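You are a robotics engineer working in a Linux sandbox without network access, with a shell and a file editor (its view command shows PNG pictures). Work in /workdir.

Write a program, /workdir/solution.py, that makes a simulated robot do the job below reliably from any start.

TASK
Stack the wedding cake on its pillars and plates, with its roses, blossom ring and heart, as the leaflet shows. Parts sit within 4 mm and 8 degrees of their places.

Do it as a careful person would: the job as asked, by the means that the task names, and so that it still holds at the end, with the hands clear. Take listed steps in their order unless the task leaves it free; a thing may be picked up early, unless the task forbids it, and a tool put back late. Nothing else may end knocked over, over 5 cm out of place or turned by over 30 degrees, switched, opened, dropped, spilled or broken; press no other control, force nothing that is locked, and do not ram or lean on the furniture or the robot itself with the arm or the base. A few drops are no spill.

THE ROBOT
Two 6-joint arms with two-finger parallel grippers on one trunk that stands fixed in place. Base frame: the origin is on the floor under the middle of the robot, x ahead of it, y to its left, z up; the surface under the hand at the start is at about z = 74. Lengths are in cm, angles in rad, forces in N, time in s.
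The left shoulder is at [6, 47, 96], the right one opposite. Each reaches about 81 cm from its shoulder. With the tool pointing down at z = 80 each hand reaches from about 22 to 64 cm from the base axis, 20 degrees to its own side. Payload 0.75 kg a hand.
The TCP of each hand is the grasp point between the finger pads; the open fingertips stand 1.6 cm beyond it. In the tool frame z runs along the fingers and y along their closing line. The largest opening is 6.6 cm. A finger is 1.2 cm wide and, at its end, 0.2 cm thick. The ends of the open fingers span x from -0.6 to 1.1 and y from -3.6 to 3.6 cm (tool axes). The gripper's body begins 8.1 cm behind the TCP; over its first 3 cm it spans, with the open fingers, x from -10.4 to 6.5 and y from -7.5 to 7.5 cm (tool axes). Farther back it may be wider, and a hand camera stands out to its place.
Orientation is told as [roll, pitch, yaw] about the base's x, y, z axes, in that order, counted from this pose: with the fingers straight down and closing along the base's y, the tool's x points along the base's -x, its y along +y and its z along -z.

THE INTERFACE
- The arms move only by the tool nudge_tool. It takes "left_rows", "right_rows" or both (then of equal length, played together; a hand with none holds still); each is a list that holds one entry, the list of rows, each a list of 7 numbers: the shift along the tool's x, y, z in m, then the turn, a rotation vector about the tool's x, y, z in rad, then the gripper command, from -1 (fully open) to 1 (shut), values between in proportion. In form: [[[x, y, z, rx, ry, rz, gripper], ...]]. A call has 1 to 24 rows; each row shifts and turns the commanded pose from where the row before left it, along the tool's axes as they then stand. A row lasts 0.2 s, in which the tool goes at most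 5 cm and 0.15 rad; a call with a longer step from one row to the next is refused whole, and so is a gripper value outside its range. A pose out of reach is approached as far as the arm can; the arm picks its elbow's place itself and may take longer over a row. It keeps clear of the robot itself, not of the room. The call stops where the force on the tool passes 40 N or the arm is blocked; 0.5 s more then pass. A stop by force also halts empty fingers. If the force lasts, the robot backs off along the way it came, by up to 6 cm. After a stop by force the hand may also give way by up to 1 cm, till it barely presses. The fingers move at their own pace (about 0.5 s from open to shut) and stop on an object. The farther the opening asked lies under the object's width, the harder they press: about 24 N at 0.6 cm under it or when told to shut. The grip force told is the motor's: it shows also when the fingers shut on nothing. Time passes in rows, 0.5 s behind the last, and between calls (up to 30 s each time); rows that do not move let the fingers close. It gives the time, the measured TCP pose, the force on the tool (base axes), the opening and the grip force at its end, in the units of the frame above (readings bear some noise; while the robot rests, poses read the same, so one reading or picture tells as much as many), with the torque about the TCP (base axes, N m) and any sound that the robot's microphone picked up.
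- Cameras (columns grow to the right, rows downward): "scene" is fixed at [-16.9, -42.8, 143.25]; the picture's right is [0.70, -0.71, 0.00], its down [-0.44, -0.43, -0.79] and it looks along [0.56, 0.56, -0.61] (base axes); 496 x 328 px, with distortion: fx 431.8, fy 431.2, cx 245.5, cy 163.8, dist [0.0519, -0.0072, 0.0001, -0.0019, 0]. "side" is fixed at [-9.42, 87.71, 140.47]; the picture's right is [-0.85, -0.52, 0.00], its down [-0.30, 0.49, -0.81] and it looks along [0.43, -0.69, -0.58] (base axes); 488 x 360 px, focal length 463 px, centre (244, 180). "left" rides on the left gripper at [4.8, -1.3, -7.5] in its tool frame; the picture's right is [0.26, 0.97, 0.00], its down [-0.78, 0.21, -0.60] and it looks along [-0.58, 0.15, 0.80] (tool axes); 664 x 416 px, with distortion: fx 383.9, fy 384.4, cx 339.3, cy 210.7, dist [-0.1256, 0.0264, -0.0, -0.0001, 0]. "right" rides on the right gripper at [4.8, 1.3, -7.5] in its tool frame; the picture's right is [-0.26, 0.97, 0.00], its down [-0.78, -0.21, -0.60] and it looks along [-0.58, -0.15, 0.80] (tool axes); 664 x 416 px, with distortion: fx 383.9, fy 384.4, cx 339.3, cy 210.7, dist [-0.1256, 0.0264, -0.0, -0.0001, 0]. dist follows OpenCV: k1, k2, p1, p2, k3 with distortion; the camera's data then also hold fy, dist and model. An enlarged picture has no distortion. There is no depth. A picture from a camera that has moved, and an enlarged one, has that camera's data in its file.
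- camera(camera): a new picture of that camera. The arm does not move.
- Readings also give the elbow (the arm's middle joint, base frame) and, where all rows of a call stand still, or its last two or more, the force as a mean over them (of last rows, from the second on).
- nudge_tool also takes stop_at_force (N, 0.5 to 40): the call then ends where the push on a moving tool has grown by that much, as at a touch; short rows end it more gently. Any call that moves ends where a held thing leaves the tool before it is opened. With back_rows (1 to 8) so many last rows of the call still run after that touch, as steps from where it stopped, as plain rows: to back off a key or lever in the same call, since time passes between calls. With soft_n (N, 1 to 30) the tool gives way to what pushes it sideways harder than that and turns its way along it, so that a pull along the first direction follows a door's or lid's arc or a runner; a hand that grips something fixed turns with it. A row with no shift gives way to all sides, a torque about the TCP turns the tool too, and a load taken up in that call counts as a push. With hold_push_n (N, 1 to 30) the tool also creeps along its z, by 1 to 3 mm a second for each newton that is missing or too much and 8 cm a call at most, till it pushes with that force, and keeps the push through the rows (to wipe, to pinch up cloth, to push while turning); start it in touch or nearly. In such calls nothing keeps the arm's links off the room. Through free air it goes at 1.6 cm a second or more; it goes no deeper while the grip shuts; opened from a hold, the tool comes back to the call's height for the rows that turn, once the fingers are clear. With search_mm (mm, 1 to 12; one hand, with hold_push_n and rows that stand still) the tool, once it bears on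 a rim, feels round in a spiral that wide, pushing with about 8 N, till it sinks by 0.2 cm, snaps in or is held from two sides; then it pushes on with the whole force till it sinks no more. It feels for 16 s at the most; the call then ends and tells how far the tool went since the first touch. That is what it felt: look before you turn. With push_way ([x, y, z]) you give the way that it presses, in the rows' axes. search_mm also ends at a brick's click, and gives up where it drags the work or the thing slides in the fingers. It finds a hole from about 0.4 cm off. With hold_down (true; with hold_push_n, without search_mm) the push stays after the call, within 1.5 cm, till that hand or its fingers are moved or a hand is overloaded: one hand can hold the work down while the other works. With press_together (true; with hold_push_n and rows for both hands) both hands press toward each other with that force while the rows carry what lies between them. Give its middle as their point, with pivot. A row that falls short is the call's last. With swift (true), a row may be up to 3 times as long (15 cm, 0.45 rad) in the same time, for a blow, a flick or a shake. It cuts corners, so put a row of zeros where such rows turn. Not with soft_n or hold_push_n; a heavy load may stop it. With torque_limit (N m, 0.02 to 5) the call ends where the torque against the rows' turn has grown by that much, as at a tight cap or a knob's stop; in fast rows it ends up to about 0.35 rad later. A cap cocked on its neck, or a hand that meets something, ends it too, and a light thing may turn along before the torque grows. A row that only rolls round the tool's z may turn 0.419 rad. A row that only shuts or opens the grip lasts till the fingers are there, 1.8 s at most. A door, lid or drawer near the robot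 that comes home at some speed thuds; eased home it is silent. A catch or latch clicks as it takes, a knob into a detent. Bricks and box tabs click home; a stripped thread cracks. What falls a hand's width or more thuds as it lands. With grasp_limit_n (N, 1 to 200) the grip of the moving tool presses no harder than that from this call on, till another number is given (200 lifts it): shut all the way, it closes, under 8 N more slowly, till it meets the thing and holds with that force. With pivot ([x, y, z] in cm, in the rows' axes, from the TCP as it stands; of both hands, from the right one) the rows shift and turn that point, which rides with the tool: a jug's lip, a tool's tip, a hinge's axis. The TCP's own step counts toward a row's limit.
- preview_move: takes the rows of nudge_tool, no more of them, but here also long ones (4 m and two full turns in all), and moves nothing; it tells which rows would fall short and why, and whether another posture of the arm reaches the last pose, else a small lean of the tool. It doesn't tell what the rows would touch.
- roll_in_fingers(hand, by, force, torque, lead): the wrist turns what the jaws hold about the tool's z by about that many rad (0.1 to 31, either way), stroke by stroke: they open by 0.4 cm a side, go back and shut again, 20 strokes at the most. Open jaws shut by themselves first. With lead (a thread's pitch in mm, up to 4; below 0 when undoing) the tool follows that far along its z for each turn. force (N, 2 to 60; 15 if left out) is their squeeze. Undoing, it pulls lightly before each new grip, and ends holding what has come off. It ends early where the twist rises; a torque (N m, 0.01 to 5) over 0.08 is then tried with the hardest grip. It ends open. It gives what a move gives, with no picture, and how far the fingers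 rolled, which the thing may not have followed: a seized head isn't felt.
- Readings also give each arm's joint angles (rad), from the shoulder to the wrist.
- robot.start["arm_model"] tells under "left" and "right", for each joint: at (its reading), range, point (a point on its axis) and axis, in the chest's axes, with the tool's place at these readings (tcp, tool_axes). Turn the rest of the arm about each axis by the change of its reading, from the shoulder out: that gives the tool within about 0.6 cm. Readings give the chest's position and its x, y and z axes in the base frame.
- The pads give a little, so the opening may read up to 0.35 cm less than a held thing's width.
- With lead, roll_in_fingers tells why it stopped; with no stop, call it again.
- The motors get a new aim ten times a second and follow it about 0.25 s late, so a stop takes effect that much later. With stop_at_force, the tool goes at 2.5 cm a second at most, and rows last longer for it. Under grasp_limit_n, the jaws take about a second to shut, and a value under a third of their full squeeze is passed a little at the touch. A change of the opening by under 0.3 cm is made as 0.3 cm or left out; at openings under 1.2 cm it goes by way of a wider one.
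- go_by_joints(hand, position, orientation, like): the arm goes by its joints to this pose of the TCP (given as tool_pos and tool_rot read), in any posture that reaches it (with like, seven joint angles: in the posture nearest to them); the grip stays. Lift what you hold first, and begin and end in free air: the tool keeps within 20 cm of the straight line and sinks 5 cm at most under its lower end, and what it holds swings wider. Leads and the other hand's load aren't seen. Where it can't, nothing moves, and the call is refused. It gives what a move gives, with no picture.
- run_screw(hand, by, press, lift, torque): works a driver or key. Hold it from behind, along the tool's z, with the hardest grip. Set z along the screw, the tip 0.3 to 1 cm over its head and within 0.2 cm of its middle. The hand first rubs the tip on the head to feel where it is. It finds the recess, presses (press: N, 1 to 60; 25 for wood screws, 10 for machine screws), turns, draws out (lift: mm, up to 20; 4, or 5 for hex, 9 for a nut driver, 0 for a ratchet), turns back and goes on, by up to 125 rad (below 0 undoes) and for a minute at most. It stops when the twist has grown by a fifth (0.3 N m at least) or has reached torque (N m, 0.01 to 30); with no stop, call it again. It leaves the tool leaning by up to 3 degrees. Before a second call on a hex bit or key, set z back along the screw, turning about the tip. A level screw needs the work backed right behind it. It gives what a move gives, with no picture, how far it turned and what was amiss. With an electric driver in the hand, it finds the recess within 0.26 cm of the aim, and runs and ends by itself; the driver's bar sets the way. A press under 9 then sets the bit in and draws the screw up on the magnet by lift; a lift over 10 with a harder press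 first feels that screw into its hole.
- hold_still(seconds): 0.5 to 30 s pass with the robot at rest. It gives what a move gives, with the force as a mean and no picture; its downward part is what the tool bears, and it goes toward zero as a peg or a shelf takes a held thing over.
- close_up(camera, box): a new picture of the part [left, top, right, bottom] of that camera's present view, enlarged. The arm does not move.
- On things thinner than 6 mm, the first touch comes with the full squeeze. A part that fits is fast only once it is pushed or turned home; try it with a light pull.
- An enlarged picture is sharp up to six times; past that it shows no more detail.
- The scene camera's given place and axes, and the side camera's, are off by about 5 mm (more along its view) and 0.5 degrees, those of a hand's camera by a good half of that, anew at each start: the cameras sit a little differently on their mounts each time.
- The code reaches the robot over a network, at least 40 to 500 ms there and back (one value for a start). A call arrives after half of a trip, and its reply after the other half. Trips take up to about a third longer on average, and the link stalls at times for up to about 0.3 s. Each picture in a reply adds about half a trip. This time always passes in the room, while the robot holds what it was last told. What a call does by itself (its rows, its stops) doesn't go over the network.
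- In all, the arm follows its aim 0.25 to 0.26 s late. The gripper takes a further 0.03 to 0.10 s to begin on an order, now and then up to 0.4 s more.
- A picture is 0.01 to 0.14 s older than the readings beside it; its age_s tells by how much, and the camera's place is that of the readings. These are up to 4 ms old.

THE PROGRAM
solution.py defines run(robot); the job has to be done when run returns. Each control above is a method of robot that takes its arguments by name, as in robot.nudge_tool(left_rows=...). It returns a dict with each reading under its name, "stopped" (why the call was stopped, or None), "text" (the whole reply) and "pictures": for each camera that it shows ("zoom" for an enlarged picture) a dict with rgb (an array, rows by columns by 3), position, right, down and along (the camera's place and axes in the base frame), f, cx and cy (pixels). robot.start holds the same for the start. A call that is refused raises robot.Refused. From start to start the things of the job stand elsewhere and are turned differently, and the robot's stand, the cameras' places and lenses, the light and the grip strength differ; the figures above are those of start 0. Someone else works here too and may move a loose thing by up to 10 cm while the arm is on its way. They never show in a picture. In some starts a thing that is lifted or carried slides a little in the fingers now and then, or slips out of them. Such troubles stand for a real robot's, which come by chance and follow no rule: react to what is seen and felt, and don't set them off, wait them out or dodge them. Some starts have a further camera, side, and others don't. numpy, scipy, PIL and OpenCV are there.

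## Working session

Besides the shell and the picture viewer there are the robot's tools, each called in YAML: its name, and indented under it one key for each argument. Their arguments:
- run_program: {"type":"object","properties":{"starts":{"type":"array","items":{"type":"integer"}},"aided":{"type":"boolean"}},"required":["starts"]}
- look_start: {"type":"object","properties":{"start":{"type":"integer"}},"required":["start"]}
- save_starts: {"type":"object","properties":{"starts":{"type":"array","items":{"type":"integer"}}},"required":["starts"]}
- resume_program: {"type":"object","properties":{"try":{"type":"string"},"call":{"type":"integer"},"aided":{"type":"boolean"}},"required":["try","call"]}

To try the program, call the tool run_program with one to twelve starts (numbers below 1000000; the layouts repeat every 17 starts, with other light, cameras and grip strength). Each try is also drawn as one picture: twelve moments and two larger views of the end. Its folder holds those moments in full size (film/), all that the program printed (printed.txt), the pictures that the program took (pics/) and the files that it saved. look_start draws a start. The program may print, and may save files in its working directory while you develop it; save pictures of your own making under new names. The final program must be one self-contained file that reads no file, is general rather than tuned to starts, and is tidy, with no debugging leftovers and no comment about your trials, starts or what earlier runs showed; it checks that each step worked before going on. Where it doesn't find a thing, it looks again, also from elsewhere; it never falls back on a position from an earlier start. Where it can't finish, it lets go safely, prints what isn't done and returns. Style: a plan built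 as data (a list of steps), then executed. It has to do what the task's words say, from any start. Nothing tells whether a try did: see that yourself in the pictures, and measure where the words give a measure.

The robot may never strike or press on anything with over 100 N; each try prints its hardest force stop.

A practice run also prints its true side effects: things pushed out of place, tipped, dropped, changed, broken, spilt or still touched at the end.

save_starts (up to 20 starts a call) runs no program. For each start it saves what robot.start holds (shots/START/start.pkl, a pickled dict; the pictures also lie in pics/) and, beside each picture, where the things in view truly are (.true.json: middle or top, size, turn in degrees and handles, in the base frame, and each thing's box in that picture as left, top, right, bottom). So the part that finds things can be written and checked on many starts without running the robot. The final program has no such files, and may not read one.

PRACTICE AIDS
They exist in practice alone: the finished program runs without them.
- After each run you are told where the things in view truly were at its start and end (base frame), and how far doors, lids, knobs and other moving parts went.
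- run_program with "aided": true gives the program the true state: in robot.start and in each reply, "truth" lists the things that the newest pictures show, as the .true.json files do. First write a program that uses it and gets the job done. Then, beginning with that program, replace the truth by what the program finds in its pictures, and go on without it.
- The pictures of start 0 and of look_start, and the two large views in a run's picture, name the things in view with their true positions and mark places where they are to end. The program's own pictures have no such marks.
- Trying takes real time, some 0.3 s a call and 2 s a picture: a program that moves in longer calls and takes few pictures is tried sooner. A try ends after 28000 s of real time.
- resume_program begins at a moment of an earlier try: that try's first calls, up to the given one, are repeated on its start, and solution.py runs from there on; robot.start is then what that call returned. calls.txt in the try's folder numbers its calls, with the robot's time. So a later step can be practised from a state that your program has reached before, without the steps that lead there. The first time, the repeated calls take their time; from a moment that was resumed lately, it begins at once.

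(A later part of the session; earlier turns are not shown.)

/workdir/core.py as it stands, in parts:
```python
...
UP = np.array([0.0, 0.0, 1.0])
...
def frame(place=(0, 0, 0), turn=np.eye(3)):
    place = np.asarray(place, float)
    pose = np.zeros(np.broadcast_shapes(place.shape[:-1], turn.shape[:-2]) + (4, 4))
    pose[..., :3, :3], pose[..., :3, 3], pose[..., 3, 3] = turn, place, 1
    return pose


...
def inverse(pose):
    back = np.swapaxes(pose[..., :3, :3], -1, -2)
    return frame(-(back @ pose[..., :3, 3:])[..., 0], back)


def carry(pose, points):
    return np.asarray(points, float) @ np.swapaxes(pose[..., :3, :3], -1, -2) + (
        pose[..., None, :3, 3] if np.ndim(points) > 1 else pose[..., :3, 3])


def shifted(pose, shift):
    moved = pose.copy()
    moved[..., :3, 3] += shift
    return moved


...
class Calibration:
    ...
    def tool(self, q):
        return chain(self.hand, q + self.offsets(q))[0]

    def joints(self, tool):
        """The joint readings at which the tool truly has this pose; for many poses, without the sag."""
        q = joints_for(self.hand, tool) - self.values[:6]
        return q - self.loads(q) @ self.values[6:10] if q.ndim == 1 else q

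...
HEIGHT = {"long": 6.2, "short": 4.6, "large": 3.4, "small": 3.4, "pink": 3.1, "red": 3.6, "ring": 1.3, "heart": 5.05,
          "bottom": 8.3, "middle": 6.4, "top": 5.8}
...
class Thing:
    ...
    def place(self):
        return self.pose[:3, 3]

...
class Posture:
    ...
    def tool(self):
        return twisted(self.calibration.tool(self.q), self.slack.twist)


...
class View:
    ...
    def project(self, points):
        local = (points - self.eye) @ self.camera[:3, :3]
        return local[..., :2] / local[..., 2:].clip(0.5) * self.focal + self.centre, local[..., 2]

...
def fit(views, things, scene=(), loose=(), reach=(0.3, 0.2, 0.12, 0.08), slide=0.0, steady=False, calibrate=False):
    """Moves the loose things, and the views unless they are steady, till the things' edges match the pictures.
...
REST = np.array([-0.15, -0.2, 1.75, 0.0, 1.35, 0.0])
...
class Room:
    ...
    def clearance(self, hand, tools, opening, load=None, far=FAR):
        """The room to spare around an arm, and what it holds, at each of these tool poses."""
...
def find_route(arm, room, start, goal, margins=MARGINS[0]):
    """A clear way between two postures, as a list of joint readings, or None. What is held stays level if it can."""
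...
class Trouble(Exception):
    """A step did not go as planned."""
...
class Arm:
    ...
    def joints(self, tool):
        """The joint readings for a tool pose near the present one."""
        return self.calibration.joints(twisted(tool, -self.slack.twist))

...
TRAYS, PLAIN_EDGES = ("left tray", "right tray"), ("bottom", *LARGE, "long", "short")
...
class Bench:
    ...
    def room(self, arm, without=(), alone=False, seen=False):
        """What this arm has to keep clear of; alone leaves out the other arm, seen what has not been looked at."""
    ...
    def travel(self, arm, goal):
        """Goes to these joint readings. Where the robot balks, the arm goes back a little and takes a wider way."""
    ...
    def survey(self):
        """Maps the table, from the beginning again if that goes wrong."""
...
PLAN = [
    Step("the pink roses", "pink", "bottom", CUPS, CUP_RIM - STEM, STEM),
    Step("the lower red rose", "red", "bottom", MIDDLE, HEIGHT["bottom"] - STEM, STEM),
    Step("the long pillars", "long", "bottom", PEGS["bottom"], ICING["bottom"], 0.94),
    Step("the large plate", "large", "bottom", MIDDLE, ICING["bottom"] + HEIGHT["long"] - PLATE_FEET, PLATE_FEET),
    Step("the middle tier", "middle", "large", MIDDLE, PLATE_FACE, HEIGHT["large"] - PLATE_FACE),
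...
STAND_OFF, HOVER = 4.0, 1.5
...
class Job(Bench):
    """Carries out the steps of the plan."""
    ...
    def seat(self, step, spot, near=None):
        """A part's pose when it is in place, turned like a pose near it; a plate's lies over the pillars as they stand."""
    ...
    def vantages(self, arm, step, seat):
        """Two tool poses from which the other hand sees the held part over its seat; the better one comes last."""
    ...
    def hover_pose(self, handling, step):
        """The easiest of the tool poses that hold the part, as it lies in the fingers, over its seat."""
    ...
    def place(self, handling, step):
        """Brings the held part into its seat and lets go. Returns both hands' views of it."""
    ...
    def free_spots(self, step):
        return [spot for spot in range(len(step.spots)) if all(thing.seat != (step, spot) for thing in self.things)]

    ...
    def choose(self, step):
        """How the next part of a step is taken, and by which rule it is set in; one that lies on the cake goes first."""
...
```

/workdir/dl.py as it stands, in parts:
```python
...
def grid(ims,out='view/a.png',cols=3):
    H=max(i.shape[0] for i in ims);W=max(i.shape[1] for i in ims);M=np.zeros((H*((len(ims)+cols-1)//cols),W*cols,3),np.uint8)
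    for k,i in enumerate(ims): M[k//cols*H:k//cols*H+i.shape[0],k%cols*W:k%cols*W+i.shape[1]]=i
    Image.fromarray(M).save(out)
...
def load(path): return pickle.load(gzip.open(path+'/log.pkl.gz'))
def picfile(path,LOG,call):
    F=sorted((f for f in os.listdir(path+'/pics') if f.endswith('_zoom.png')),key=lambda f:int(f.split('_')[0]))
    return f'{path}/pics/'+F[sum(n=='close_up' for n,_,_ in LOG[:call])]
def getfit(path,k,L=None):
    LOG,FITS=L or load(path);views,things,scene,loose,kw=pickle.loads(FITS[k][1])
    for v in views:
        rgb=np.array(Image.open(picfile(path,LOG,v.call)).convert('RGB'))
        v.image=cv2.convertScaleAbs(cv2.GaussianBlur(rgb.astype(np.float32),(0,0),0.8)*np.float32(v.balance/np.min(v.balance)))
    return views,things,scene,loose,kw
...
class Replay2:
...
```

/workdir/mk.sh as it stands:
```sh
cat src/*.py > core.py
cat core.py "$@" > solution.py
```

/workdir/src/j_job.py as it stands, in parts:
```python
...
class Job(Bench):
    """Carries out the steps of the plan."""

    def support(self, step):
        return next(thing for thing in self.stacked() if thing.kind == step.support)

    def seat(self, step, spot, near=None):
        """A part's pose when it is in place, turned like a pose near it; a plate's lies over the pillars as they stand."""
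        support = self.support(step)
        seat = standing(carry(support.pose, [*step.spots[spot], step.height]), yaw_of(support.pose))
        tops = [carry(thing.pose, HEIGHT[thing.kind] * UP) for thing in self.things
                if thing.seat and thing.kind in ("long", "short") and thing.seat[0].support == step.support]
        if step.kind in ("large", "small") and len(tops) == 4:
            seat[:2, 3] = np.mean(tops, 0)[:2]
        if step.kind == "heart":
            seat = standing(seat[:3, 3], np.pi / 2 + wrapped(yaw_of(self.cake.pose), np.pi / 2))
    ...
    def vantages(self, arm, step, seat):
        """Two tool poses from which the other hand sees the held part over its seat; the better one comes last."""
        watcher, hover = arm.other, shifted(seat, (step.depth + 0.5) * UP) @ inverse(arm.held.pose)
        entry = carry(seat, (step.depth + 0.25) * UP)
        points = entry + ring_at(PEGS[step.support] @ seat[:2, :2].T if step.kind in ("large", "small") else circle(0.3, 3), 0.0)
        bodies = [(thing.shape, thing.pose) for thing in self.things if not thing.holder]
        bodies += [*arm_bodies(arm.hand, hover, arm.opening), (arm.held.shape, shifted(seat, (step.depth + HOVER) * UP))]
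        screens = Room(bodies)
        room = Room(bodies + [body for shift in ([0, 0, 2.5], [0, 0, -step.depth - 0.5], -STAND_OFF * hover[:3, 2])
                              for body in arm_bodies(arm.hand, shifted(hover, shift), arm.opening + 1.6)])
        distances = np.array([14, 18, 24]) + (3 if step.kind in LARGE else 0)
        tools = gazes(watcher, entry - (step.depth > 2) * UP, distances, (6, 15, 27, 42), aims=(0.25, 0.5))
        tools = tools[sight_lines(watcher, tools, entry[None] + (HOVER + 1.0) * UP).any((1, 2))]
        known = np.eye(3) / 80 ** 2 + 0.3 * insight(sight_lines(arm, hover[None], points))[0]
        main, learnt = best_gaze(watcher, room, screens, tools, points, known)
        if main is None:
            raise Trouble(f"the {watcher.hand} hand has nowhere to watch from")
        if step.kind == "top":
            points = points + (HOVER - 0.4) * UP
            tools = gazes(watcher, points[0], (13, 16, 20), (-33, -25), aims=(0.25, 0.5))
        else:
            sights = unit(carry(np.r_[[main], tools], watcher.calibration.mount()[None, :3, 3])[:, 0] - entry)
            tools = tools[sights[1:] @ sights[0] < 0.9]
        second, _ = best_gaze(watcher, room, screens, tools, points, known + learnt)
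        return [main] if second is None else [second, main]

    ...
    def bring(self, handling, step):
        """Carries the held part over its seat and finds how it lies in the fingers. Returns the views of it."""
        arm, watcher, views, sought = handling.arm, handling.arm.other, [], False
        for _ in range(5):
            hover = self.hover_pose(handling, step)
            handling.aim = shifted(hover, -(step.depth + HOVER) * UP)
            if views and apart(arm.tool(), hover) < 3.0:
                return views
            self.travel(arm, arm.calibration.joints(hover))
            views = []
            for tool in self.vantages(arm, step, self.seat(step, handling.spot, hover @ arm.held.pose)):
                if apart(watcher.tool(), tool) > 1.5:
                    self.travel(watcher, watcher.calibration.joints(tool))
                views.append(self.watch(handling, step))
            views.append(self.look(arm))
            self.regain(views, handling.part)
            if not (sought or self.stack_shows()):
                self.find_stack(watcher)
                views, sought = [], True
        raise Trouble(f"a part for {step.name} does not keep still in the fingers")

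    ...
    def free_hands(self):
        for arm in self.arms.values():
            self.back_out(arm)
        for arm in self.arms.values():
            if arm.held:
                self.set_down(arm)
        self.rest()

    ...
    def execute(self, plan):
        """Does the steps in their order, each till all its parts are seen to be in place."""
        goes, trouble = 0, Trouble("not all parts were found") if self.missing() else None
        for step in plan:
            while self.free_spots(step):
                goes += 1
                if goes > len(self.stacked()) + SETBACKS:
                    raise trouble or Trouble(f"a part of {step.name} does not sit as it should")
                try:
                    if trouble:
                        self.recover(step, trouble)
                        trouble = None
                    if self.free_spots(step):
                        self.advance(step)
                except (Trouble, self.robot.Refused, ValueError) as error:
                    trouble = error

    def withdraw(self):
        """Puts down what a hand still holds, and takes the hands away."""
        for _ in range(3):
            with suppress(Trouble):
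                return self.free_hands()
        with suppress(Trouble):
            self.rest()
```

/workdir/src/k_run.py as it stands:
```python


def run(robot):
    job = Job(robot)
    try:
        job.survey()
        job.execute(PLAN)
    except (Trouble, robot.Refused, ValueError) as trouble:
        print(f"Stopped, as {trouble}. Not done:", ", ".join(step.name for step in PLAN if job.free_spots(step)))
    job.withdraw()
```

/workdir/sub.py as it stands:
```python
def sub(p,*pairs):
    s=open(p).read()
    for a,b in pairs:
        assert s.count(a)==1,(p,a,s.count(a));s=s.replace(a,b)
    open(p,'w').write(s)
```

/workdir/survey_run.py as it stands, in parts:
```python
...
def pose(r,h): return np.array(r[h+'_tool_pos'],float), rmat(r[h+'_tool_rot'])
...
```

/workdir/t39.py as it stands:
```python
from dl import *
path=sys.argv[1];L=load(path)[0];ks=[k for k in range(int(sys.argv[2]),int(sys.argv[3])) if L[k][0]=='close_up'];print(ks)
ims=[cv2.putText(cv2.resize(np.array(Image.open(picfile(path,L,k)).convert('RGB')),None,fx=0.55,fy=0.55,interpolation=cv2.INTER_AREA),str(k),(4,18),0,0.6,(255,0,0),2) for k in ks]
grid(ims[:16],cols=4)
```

View /workdir/view/a.png

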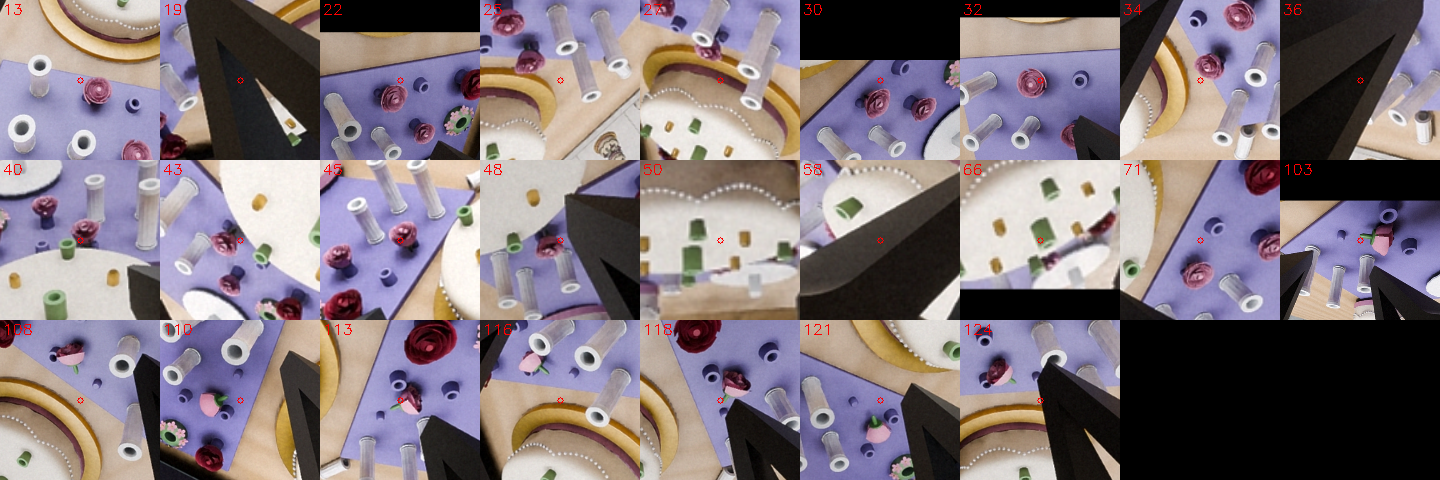

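View /workdir/runs/028_start89/film.png

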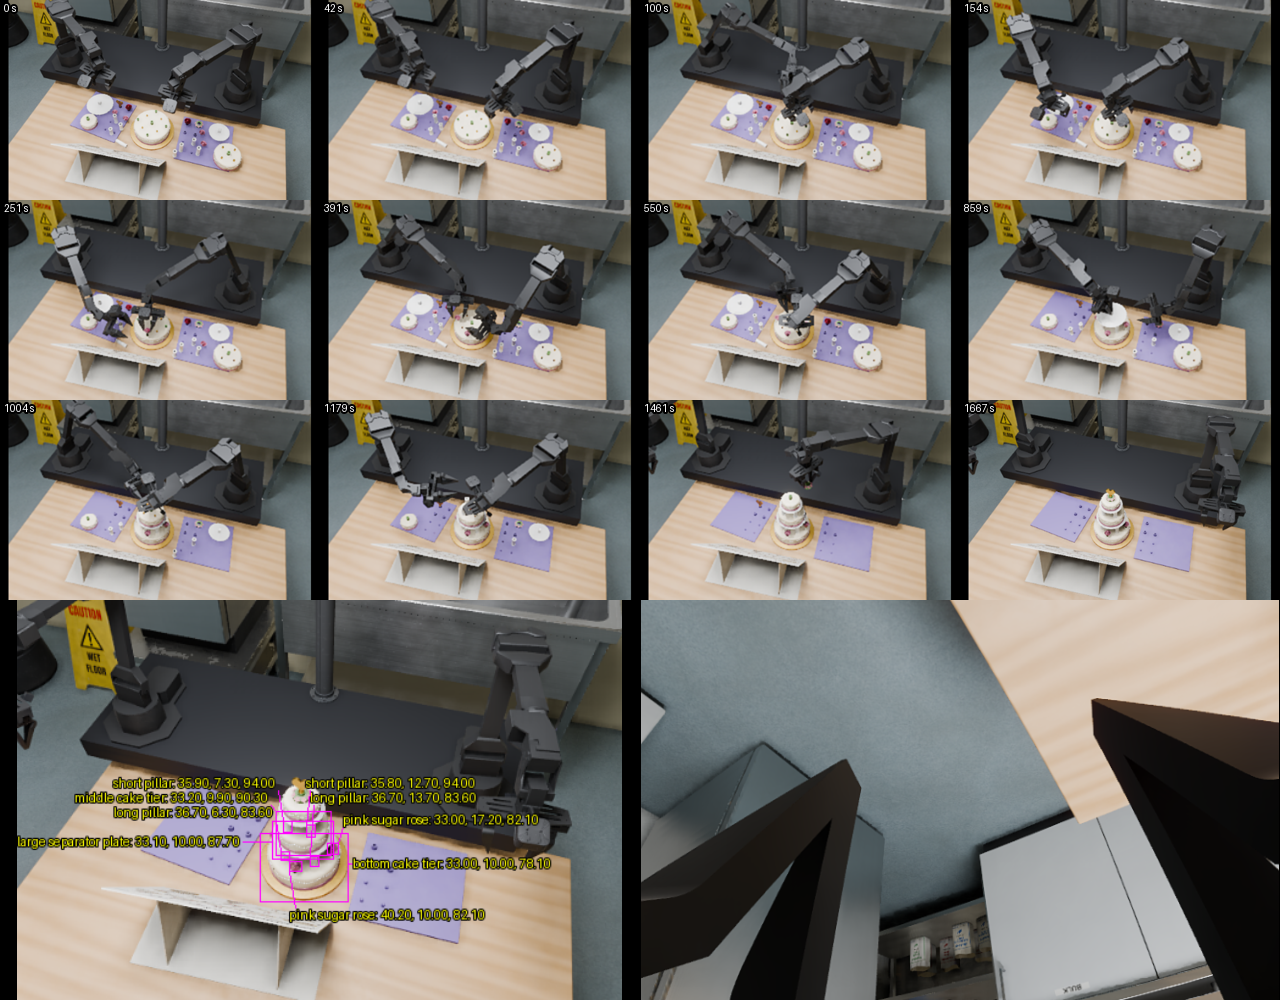

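```bash
cd /workdir; sed -n 396,414p runs/028_start89/notes.txt | cut -c1-200; python t39.py runs/028_start89 676 711
```

```text
666      glide [ 1.31 -1.02  4.55 -0.41 -0.32  0.06]
675    fit#128 3 sma 0.57/6 top 0.55/32 hea 0.79/31 moved [ 2.37 -0.05 -3.55  0.11  0.22  0.18] slack [-0.93 -1.15 -1.53  0.36  0.19  0.01]
675    fit#129 3 sma 0.56/6 top 0.55/32 hea 0.78/31 moved [ 0.02 -0.03 -0.12 -0.02 -0.04 -0.03] slack [-0.94 -1.14 -1.35  0.39  0.23  0.01]
675   regain 0.78 slid [ 2.31 -0.07 -3.63] [0.09 0.17 0.15]
676      glide [ 1.43 -0.37 -2.63  0.67  0.13  0.17]
678      settle 3 [0.25 0.09 0.51]
680    fit#130 3 sma 0.56/6 top 0.54/32 hea 0.69/32 moved [ 0.16 -0.05 -0.26 -0.03  0.18 -0.02] slack [-0.95 -0.64 -1.59  0.42  0.21  0.03]
680    observe 0.69 [ 0.36  0.82 17.34 -0.12 -0.13 -0.13]
681      glide [ 0.01  0.14 -0.94  0.   -0.    0.02]
683    fit#131 2 sma 0.55/4 top 0.46/17 hea 0.66/13 moved [ 0.22  0.   -0.34 -0.17  0.12 -0.1 ] slack [-1.23 -0.53 -0.82  0.46  0.21  0.04]
683    observe 0.66 [-0.11  3.83  2.67  0.04 -0.22  0.03]
685      glide [-0.4  -0.16  3.83 -0.43 -0.49  0.1 ]
687    fit#132 2 sma 0.55/6 top 0.43/18 hea 0.65/17 moved [-0.38 -1.17 -0.57 -1.86  0.28 -0.2 ] slack [-1.24  1.31  1.43  0.47  0.33  0.09]
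687   CHECK False 0.59 [ 0.07  4.76  3.65  2.99 -0.23 -0.18]
687 TROUBLE a part (heart) is not where it should be [ 32.99   9.94 101.46]  ['execute', 'advance', 'check']
690 ON CAKE
710    fit#133 6 bot 0.38/109 lar 0.65/50 sma 0.52/45 mid 0.35/45 top 0.28/80 sho 0.70/14 moved [ 0.97 -0.25  0.28  0.08 -0.05  0.03] slack [-2.23  2.81  0.09 -0.57 -0.44 -0.14]
710   CHECK True 0.39 [ 0.24  1.01  0.47  0.13 -0.37 -0.65]
710 FOUND [('short', array([30.35, 12.46, 91.62]), 0), ('heart', array([ 33.01,   9.76, 101.13]), 0)] missing []
[678, 679, 681, 682, 685, 686, 692, 696, 698, 701, 705, 709]
```

View /workdir/view/a.png

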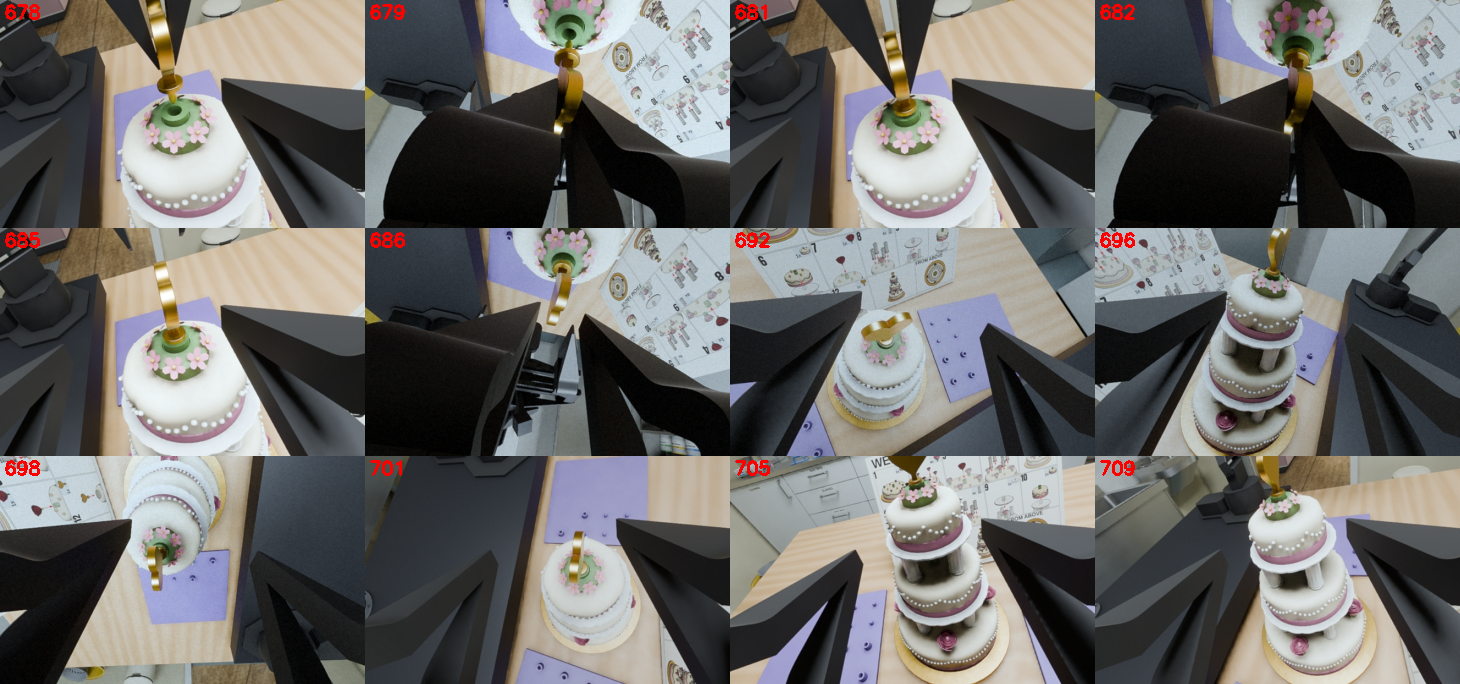

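```bash
cd /workdir; cat > t81.py <<'EOF'
from dl import *
ims=[]
for a in sys.argv[1:]:
    path,ks=a.split(':');L=load(path)
    for k in map(int,ks.split(',')):
        views,things,scene,loose,kw=getfit(path,k,L);fit(views,things,scene,loose,**kw)
        top=[t for t in scene if t.kind=='top'][0];P=carry(top.pose,HEIGHT['top']*UP)
        for v in views:
            c,d=v.project(P);R=3.2*v.focal/d;im=np.array(Image.open(picfile(path,L[0],v.call)).convert('RGB'))
            M=np.float32([[140/R,0,140-c[0]*140/R],[0,140/R,140-c[1]*140/R]]);im=cv2.warpAffine(im,M,(280,280),flags=cv2.INTER_CUBIC)
            ims.append(cv2.putText(im,path[-2:]+' '+str(v.call),(2,14),0,0.5,(255,0,0),1))
grid(ims,cols=5)
EOF
grep "fit#" runs/028_start88/notes.txt | tail -1 | cut -c1-60; python t81.py runs/028_start89:131,132,133 runs/028_start88:$(grep -o "fit#[0-9]*" runs/028_start88/notes.txt | tail -1 | cut -c5-)
```

```text
718    fit#139 2 sma 0.60/4 top 0.51/17 hea 0.56/17 moved [0
```

View /workdir/view/a.png

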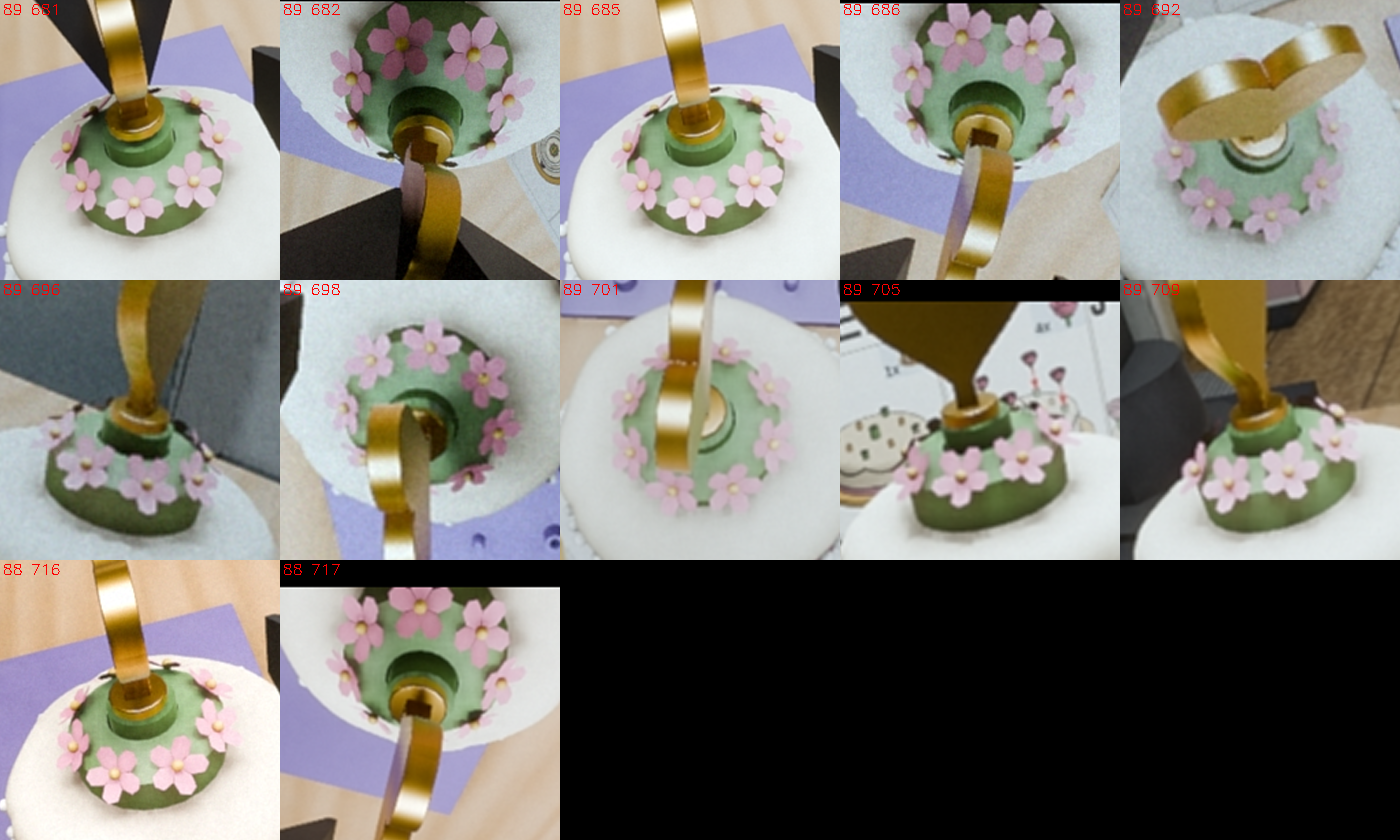

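```bash
cd /workdir; cat > t82.py <<'EOF'
from dl import *
import glob
P={}
for path in sorted(glob.glob('runs/02[4678]_start*')): P[int(path.split('start')[1])%17]=path
def trial(s,x,y):
    path=P[s];R=Replay2(path);J=Job(R);things,cal=pickle.load(open(path+'/survey.pkl','rb'))
    J.things=things;J.cake=things[0];J.unknown=[];J.edge=18.1
    c=J.centre;d=np.r_[x-c[0],y-c[1],0]
    for t in things: t.pose=shifted(t.pose,d)
    for h,a in J.arms.items(): a.calibration,a.balance=cal[h];a.q=REST;a.opening=6.6
    o=[]
    for step in PLAN:
        for _ in J.free_spots(step):
            try:
                h,way=J.choose(step)
                if h.spot is None: o.append('RELAY '+step.kind+str(h.part.place))
                else:
                    a,p=h.arm,h.part;tool=p.pose@h.grasp;q0=a.calibration.joints(tool@frame([0,0,-STAND_OFF]));a.opening=min(h.width+1.6,6.6)
                    if find_route(a,J.room(a),REST,q0) is None: o.append('NOROUTE0 '+step.kind)
                    p.pose=inverse(h.grasp);p.holder=a.hand;a.held=p;a.opening=h.width;a.q=a.calibration.joints(shifted(tool,3*UP))
                    hv=J.hover_pose(h,way);q=a.calibration.joints(hv)
                    if find_route(a,J.room(a),a.q,q) is None: o.append('NOROUTE1 '+step.kind)
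                    a.q=q;v=J.vantages(a,way,J.seat(way,h.spot,hv@p.pose))
                    if len(v)<2: o.append('onev '+step.kind)
            except Trouble as e:
                o.append('FAIL '+step.kind+' '+str(e)[:40]+str([t.place for t in J.things if t.kind==step.kind and not t.seat][:1]))
                h=None
            for a in J.arms.values(): a.q=REST;a.opening=6.6;a.held=None
            p=h.part if h else next((t for t in J.things if t.kind==step.kind and t.holder),None) or next(t for t in J.things if t.kind==step.kind and not t.seat)
            spot=h.spot if h and h.spot is not None else J.free_spots(step)[0]
            p.holder=None;p.pose=J.seat(step,spot);p.seat=step,spot
    print(s,(x,y),J.cake.place[:2],o,flush=True)
if __name__=='__main__':
  if sys.argv[1]=='list':
    for s in sorted(P):
        things,cal=pickle.load(open(P[s]+'/survey.pkl','rb'));print(s,things[0].place[:2],np.mean([t.place for t in things if t.kind in TRAYS],0)[:2],end=' | ')
  else:
    G=[(x,y) for x in (33,38,43,48) for y in (-5,0,10,20,25)]
    for k,(x,y) in enumerate(G):
        if k%2==int(sys.argv[1]):
            for s in ((k*3)%17,(k*3+7)%17): trial(s,x+1.5,y)
EOF
python t82.py list; (timeout 1700 python t82.py 0 > /tmp/a0.txt 2>&1 &) ; (timeout 1700 python t82.py 1 > /tmp/a1.txt 2>&1 &); sleep 400; cat /tmp/a0.txt /tmp/a1.txt
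```

```text
0 [29.21 15.21] [37.82 15.5 ] | 1 [37.82 15.  ] [37.1  15.74] | 2 [36.62  5.21] [38.03  5.22] | 3 [34.8  10.55] [33.11  9.92] | 4 [32.97  9.76] [31.68  9.64] | 5 [33.04  9.61] [33.58 10.73] | 6 [32.06  9.76] [33.8   9.21] | 7 [34.05  5.13] [32.78  5.09] | 8 [43.15 -0.18] [42.26  0.98] | 9 [37.13 15.44] [37.14 15.43] | 10 [41.   5.4] [38.11  5.78] | 11 [45.7   5.75] [47.06  5.69] | 12 [32.9  19.72] [31.84 19.69] | 13 [37.98  5.35] [37.51  5.31] | 14 [44.55  9.65] [42.9  10.08] | 15 [35.17  5.03] [33.35  5.16] | 16 [38.82  9.4 ] [38.19 10.31] | 0 (34.5, -5) [25.89 -5.29] []
7 (34.5, -5) [35.77 -4.96] []
6 (34.5, 10) [32.75 10.55] []
13 (34.5, 10) [34.97 10.05] []
12 (34.5, 25) [35.56 25.03] ['onev short']
2 (34.5, 25) [33.09 24.99] ['FAIL pink the right hand has nowhere to watch from[array([2.16, 0.  , 2.55])]']
3 (34.5, 0) [36.19  0.63] []
10 (34.5, 0) [37.39 -0.38] []
9 (34.5, 20) [34.49 20.01] []
16 (34.5, 20) [35.13 19.09] []
15 (39.5, -5) [41.33 -5.13] []
5 (39.5, -5) [38.96 -6.12] []
4 (39.5, 10) [40.79 10.12] ['RELAY top[ 46.   -22.14  74.68]']
```

```bash
cd /workdir; cat src/b_solids.py | head -130; sleep 500; cat /tmp/a0.txt /tmp/a1.txt | grep -v "\[\]$"; cat /tmp/a0.txt /tmp/a1.txt | wc -l
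```

```text
# ---------------------------------------------------------------- solid models

PAINTS = ("white", "green", "gold", "pink", "red", "purple", "dark", "polished")
PAINT_RANGES = np.float32([  # hue, its half range, least and most tint; polished gold mirrors what is near it
    (0, 180, 0, 0.4), (-114, 20, 0.3, 9), (-62, 12, 0.5, 9), (23, 14, 0.45, 1.3), (10, 10, 0.8, 9), (83, 10, 0.5, 9),
    (0, 180, 0, 9), (-25, 50, 0.3, 9)])


class Solid:
    """A convex body lofted through rings of points, which run anticlockwise and upward."""

    def __init__(self, rings, paint, weight=1.0, creases=None, step=0.2):
        rings = np.asarray(rings, float)
        self.rings, self.paint, self.weight = rings, paint, weight
        ahead = np.roll(rings, -1, 1)
        sides = unit(cross(ahead[1:] - rings[:-1], rings[1:] - ahead[:-1]))
        caps = unit(cross(rings[[0, -1]], ahead[[0, -1]]).sum(1)) * [[-1], [1]]
        count = rings.shape[1]
        levels = np.concatenate([np.tile(caps[0], (1, count, 1)), sides, np.tile(caps[1], (1, count, 1))])
        corners = rings.reshape(-1, 3)
        self.normals = np.vstack([sides.reshape(-1, 3), caps])
        self.offsets = (corners @ self.normals.T).max(0)
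        self.centre, self.half = (corners.min(0) + corners.max(0)) / 2, np.ptp(corners, axis=0) / 2
        self.radius = np.linalg.norm(corners - self.centre, axis=1).max()
        start, end, one, two = (np.concatenate([a.reshape(-1, 3), b.reshape(-1, 3)]) for a, b in (
            (rings, rings[:-1]), (ahead, rings[1:]), (levels[:-1], np.roll(sides, 1, 1)), (levels[1:], sides)))
        sharp = (one * two).sum(1) < 0.6
        if creases is not None:
            sharp[:len(corners)] = np.repeat([ring in creases for ring in range(len(rings))], count)
        self.edges = edge_samples(start, end, one, two, sharp, paint, weight, step)

    def hides(self, eye, points, margin):
        """Whether the solid, grown by the margin, lies between the eye and each point."""
        at_eye = self.normals @ eye - self.offsets - margin
        slope = (points - eye) @ self.normals.T
        meet = -at_eye / np.where(abs(slope) < 1e-9, 1e-9, slope)
        entering = slope < -1e-9
        return np.where(entering, meet, 0).max(1).clip(0) < np.where(entering, 1, meet).min(1).clip(None, 1)


def edge_samples(start, end, one, two, sharp, paint, weight, step):
    """Rows of: point, direction, the two faces' normals, sharpness, paint and weight."""
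    length = np.linalg.norm(end - start, axis=1)
    counts = np.ceil(length / step - 0.13).clip(1).astype(int)
    edge = np.repeat(np.arange(len(start)), counts)
    share = (np.arange(len(edge)) - (np.cumsum(counts) - counts)[edge] + 0.5) / counts[edge]
    return np.c_[start[edge] + share[:, None] * (end - start)[edge], unit(end - start)[edge], one[edge], two[edge],
                 sharp[edge], np.full(len(edge), PAINTS.index(paint)), weight * (length / counts)[edge].clip(0, 0.4)]


def ring_at(outline, z):
    return np.c_[outline, np.full(len(outline), z)]


def lathe(profile, paint, at=(0, 0), count=20, **options):
    return Solid([ring_at(circle(radius, count) + at, z) for radius, z in profile], paint, **options)


def oblong(x0, x1, y0, y1):
    return np.array([[x0, y0], [x1, y0], [x1, y1], [x0, y1]], float)


def block(x0, x1, y0, y1, z0, z1, paint, **options):
    return Solid([ring_at(oblong(x0, x1, y0, y1), z) for z in (z0, z1)], paint, **options)


def mark(outline, z, facing, paint, weight=1.0):
    """The rim of a hole in a level face that looks up (facing 1) or down (-1)."""
    ring = ring_at(outline, z)
    normal = np.tile(facing * UP, (len(ring), 1))
    return edge_samples(ring, np.roll(ring, -1, 0), normal, normal, np.ones(len(ring)), paint, weight, 0.2)


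class Shape:
    def __init__(self, solids, marks=()):
        self.solids = solids
        edges = np.vstack([solid.edges for solid in solids] + list(marks))
        self.edges = edges[edges[:, 14] > 0]
        self.centres = np.array([solid.centre for solid in solids])
        self.radii = np.array([solid.radius for solid in solids])
        self.corners = np.vstack([solid.rings.reshape(-1, 3) for solid in solids])
        self.centre = (self.corners.min(0) + self.corners.max(0)) / 2
        self.radius = np.linalg.norm(self.corners - self.centre, axis=1).max()
        self.skin = edges[np.unique(np.round(edges[:, :3] / (0.3 + 0.12 * self.radius)), axis=0, return_index=True)[1], :3]

    def distance(self, points, far):
        """How far the points are from the surface, at the least, and counted no farther than far."""
        gaps = np.full(len(points), far, np.float32)
        for solid in self.solids:
            near = np.flatnonzero((abs(points - solid.centre) < solid.half + far).all(1))
            if len(near):
                gaps[near] = np.minimum(gaps[near], (points[near] @ solid.normals.T - solid.offsets).max(1))
        return gaps

    def hides(self, eye, points, margin):
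        rays, towards = points - eye, self.centres - eye
        lengths = np.linalg.norm(rays, axis=1)[:, None]
        along = rays @ towards.T / lengths
        grown = self.radii + abs(margin)
        close = ((towards ** 2).sum(1) - along ** 2 < grown ** 2) & (along - grown < lengths) & (along > -grown)
        hidden = np.zeros(len(points), bool)
        for index in np.flatnonzero(close.any(0)):
            some = np.flatnonzero(close[:, index] & ~hidden)
            hidden[some] = self.solids[index].hides(eye, points[some], margin)
        return hidden


class Hoop(Shape):
    """A shape that can be seen through along its upright bore."""

    def __init__(self, solids, marks, bore):
        super().__init__(solids, marks)
        self.bore = bore

    def hides(self, eye, points, margin):
        rays = points - eye
        shares = (np.array([[0], [self.corners[:, 2].max()]]) - eye[2]) / np.where(abs(rays[:, 2]) < 1e-9, 1e-9, rays[:, 2])
        mouths = eye[:2] + shares.clip(0, 1)[..., None] * rays[:, :2]
        return super().hides(eye, points, margin) & (np.linalg.norm(mouths, axis=-1).max(0) > self.bore)

12 (34.5, 25) [35.56 25.03] ['onev short']
2 (34.5, 25) [33.09 24.99] ['FAIL pink the right hand has nowhere to watch from[array([2.16, 0.  , 2.55])]']
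2 (44.5, 10) [43.09  9.99] ['RELAY top[ 52.23 -21.03  74.7 ]']
9 (44.5, 10) [44.49 10.01] ['RELAY top[ 52.47 -20.74  74.72]']
15 (44.5, 25) [46.33 24.87] ['onev short']
3 (49.5, 20) [51.19 20.63] ['RELAY large[ 44.5  -12.17  74.86]', 'RELAY top[ 57.18 -10.86  74.74]']
10 (49.5, 20) [52.39 19.62] ['RELAY large[ 44.92 -12.75  74.86]', 'FAIL short no hand can take a part for the short pi[array([61.79,  3.59, 74.86])]', 'RELAY top[ 57.63 -11.54  74.69]']
4 (39.5, 10) [40.79 10.12] ['RELAY top[ 46.   -22.14  74.68]']
5 (44.5, 20) [43.96 18.88] ['FAIL short no hand can take a part for the short pi[array([58.43,  2.3 , 74.91])]']
12 (44.5, 20) [45.56 20.03] ['onev short', 'RELAY top[ 53.85 -12.53  74.77]']
7 (49.5, 10) [50.77 10.04] ['RELAY top[ 57.53 -20.81  74.66]']
13 (49.5, 25) [49.97 25.05] ['onev pink', 'FAIL long no hand can take a part for the long pil[array([62.64,  8.45, 74.91])]']
40
```

```bash
cd /workdir; cat > t83.py <<'EOF'
import t82,core
from dl import *
g=core.best_gaze
def bg(arm,room,screens,tools,points,known):
    r=g(arm,room,screens,tools,points,known)
    if r[0] is None:
        sp=room.clearance(arm.hand,tools,arm.opening) if len(tools) else np.zeros(0)
        print('  none',arm.hand,len(tools),(sp>1.8).sum(),(sp>1.0).sum(),points.mean(0),'holder',arm.other.tool()[:3,3],arm.other.tool()[:3,2])
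        ok=tools[sp>1.8][:6]
        for t in ok: print('    ',t[:3,3],t[:3,2],find_route(arm,room,REST,arm.calibration.joints(t),margins=[1.7]) is not None)
    return r
core.best_gaze=bg
t82.trial(int(sys.argv[1]),float(sys.argv[2]),float(sys.argv[3]))
EOF
python t83.py 2 34.5 25
```

```text
  none right 74 0 0 [33.25 32.22 81.96] holder [33.04 31.45 86.46] [ 0.21  0.78 -0.59]
2 (34.5, 25.0) [33.09 24.99] ['FAIL pink the right hand has nowhere to watch from[array([2.16, 0.  , 2.55])]']
```

```bash
cd /workdir; cat > /tmp/e.py <<'EOF'
from sub import sub
sub('src/j_job.py',
('''        """Two tool poses from which the other hand sees the held part over its seat; the better one comes last."""''',
 '''        """Up to two tool poses from which the other hand sees the held part over its seat; the better one comes last."""'''),
('''            raise Trouble(f"the {watcher.hand} hand has nowhere to watch from")
''','''            return []
'''),
('''        for _ in range(5):
            hover = self.hover_pose(handling, step)''','''        for _ in range(6):
            hover = self.hover_pose(handling, step)'''),
('''            self.travel(arm, arm.calibration.joints(hover))
            views = []
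            for tool in self.vantages(arm, step, self.seat(step, handling.spot, hover @ arm.held.pose)):
''','''            views, vantages = [], self.vantages(arm, step, self.seat(step, handling.spot, hover @ arm.held.pose))
            if not vantages:
                arm.shunned.append(handling.aim)
                continue
            self.travel(arm, arm.calibration.joints(hover))
            for tool in vantages:
'''),
('''f"a part for {step.name} does not keep still in the fingers"''','''f"a part for {step.name} cannot be held still where the other hand sees it"'''),
('''    """Carries out the steps of the plan."""
''','''    """Carries out the steps of the plan."""

    @property
    def failures(self):
        """What a step may end in: a trouble, a refused call, or a fit or a pose that cannot be worked out."""
        return Trouble, self.robot.Refused, ValueError
'''),
('''                except (Trouble, self.robot.Refused, ValueError) as error:''','''                except self.failures as error:'''),
('''            with suppress(Trouble):
                return self.free_hands()
        with suppress(Trouble):
''','''            with suppress(*self.failures):
                return self.free_hands()
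        with suppress(*self.failures):
'''))
sub('src/k_run.py',('except (Trouble, robot.Refused, ValueError) as trouble:','except job.failures as trouble:'))
sub('t82.py',('''                    hv=J.hover_pose(h,way);q=a.calibration.joints(hv)
                    if find_route(a,J.room(a),a.q,q) is None: o.append('NOROUTE1 '+step.kind)
                    a.q=q;v=J.vantages(a,way,J.seat(way,h.spot,hv@p.pose))
''','''                    for n in range(5):
                        hv=J.hover_pose(h,way);q=a.calibration.joints(hv);v=J.vantages(a,way,J.seat(way,h.spot,hv@p.pose))
                        if v: break
                        a.shunned.append(shifted(hv,-(way.depth+HOVER)*UP));o.append('shun '+step.kind)
                    if find_route(a,J.room(a),a.q,q) is None: o.append('NOROUTE1 '+step.kind)
'''),('''def trial(s,x,y):''','''def trial(s,x,y,only=None):'''),
('''    for t in things: t.pose=shifted(t.pose,d)
''','''    for t in things: t.pose=shifted(t.pose,d)
    if only is not None: J.cake.pose=shifted(J.cake.pose,[*only,0])
'''))
EOF
PYTHONPATH=$PYTHONPATH:. python /tmp/e.py; sh mk.sh dev_job.py; (python -c "
import t82
t82.trial(2,34.5,25);t82.trial(2,34.5,30);t82.trial(7,34.5,-10);t82.trial(11,47,6,(7,0));t82.trial(14,43,10,(9,0))" > /tmp/a0.txt 2>&1 &); python -c "
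import t82
t82.trial(12,32,20,(-6,0));t82.trial(4,32,10,(-7,0));t82.trial(12,32,20,(8,0));t82.trial(8,42,1,(-9,0));t82.trial(1,37,29)"; sleep 20; cat /tmp/a0.txt
```

```text
12 (32, 20) [27.06 20.03] []
4 (32, 10) [26.29 10.12] []
12 (32, 20) [41.06 20.03] []
8 (42, 1) [33.89 -0.16] []
1 (37, 29) [37.72 28.26] ['RELAY heart[42.33 10.4  75.41]']
2 (34.5, 25) [33.09 24.99] ['shun pink']
2 (34.5, 30) [33.09 29.99] []
7 (34.5, -10) [35.77 -9.96] []
11 (47, 6) [52.64  6.07] ['RELAY top[ 56.69 -23.84  74.72]']
14 (43, 10) [53.65  9.56] ['RELAY large[ 38.38 -22.51  74.81]', 'RELAY top[ 51.92 -23.18  74.67]']
```

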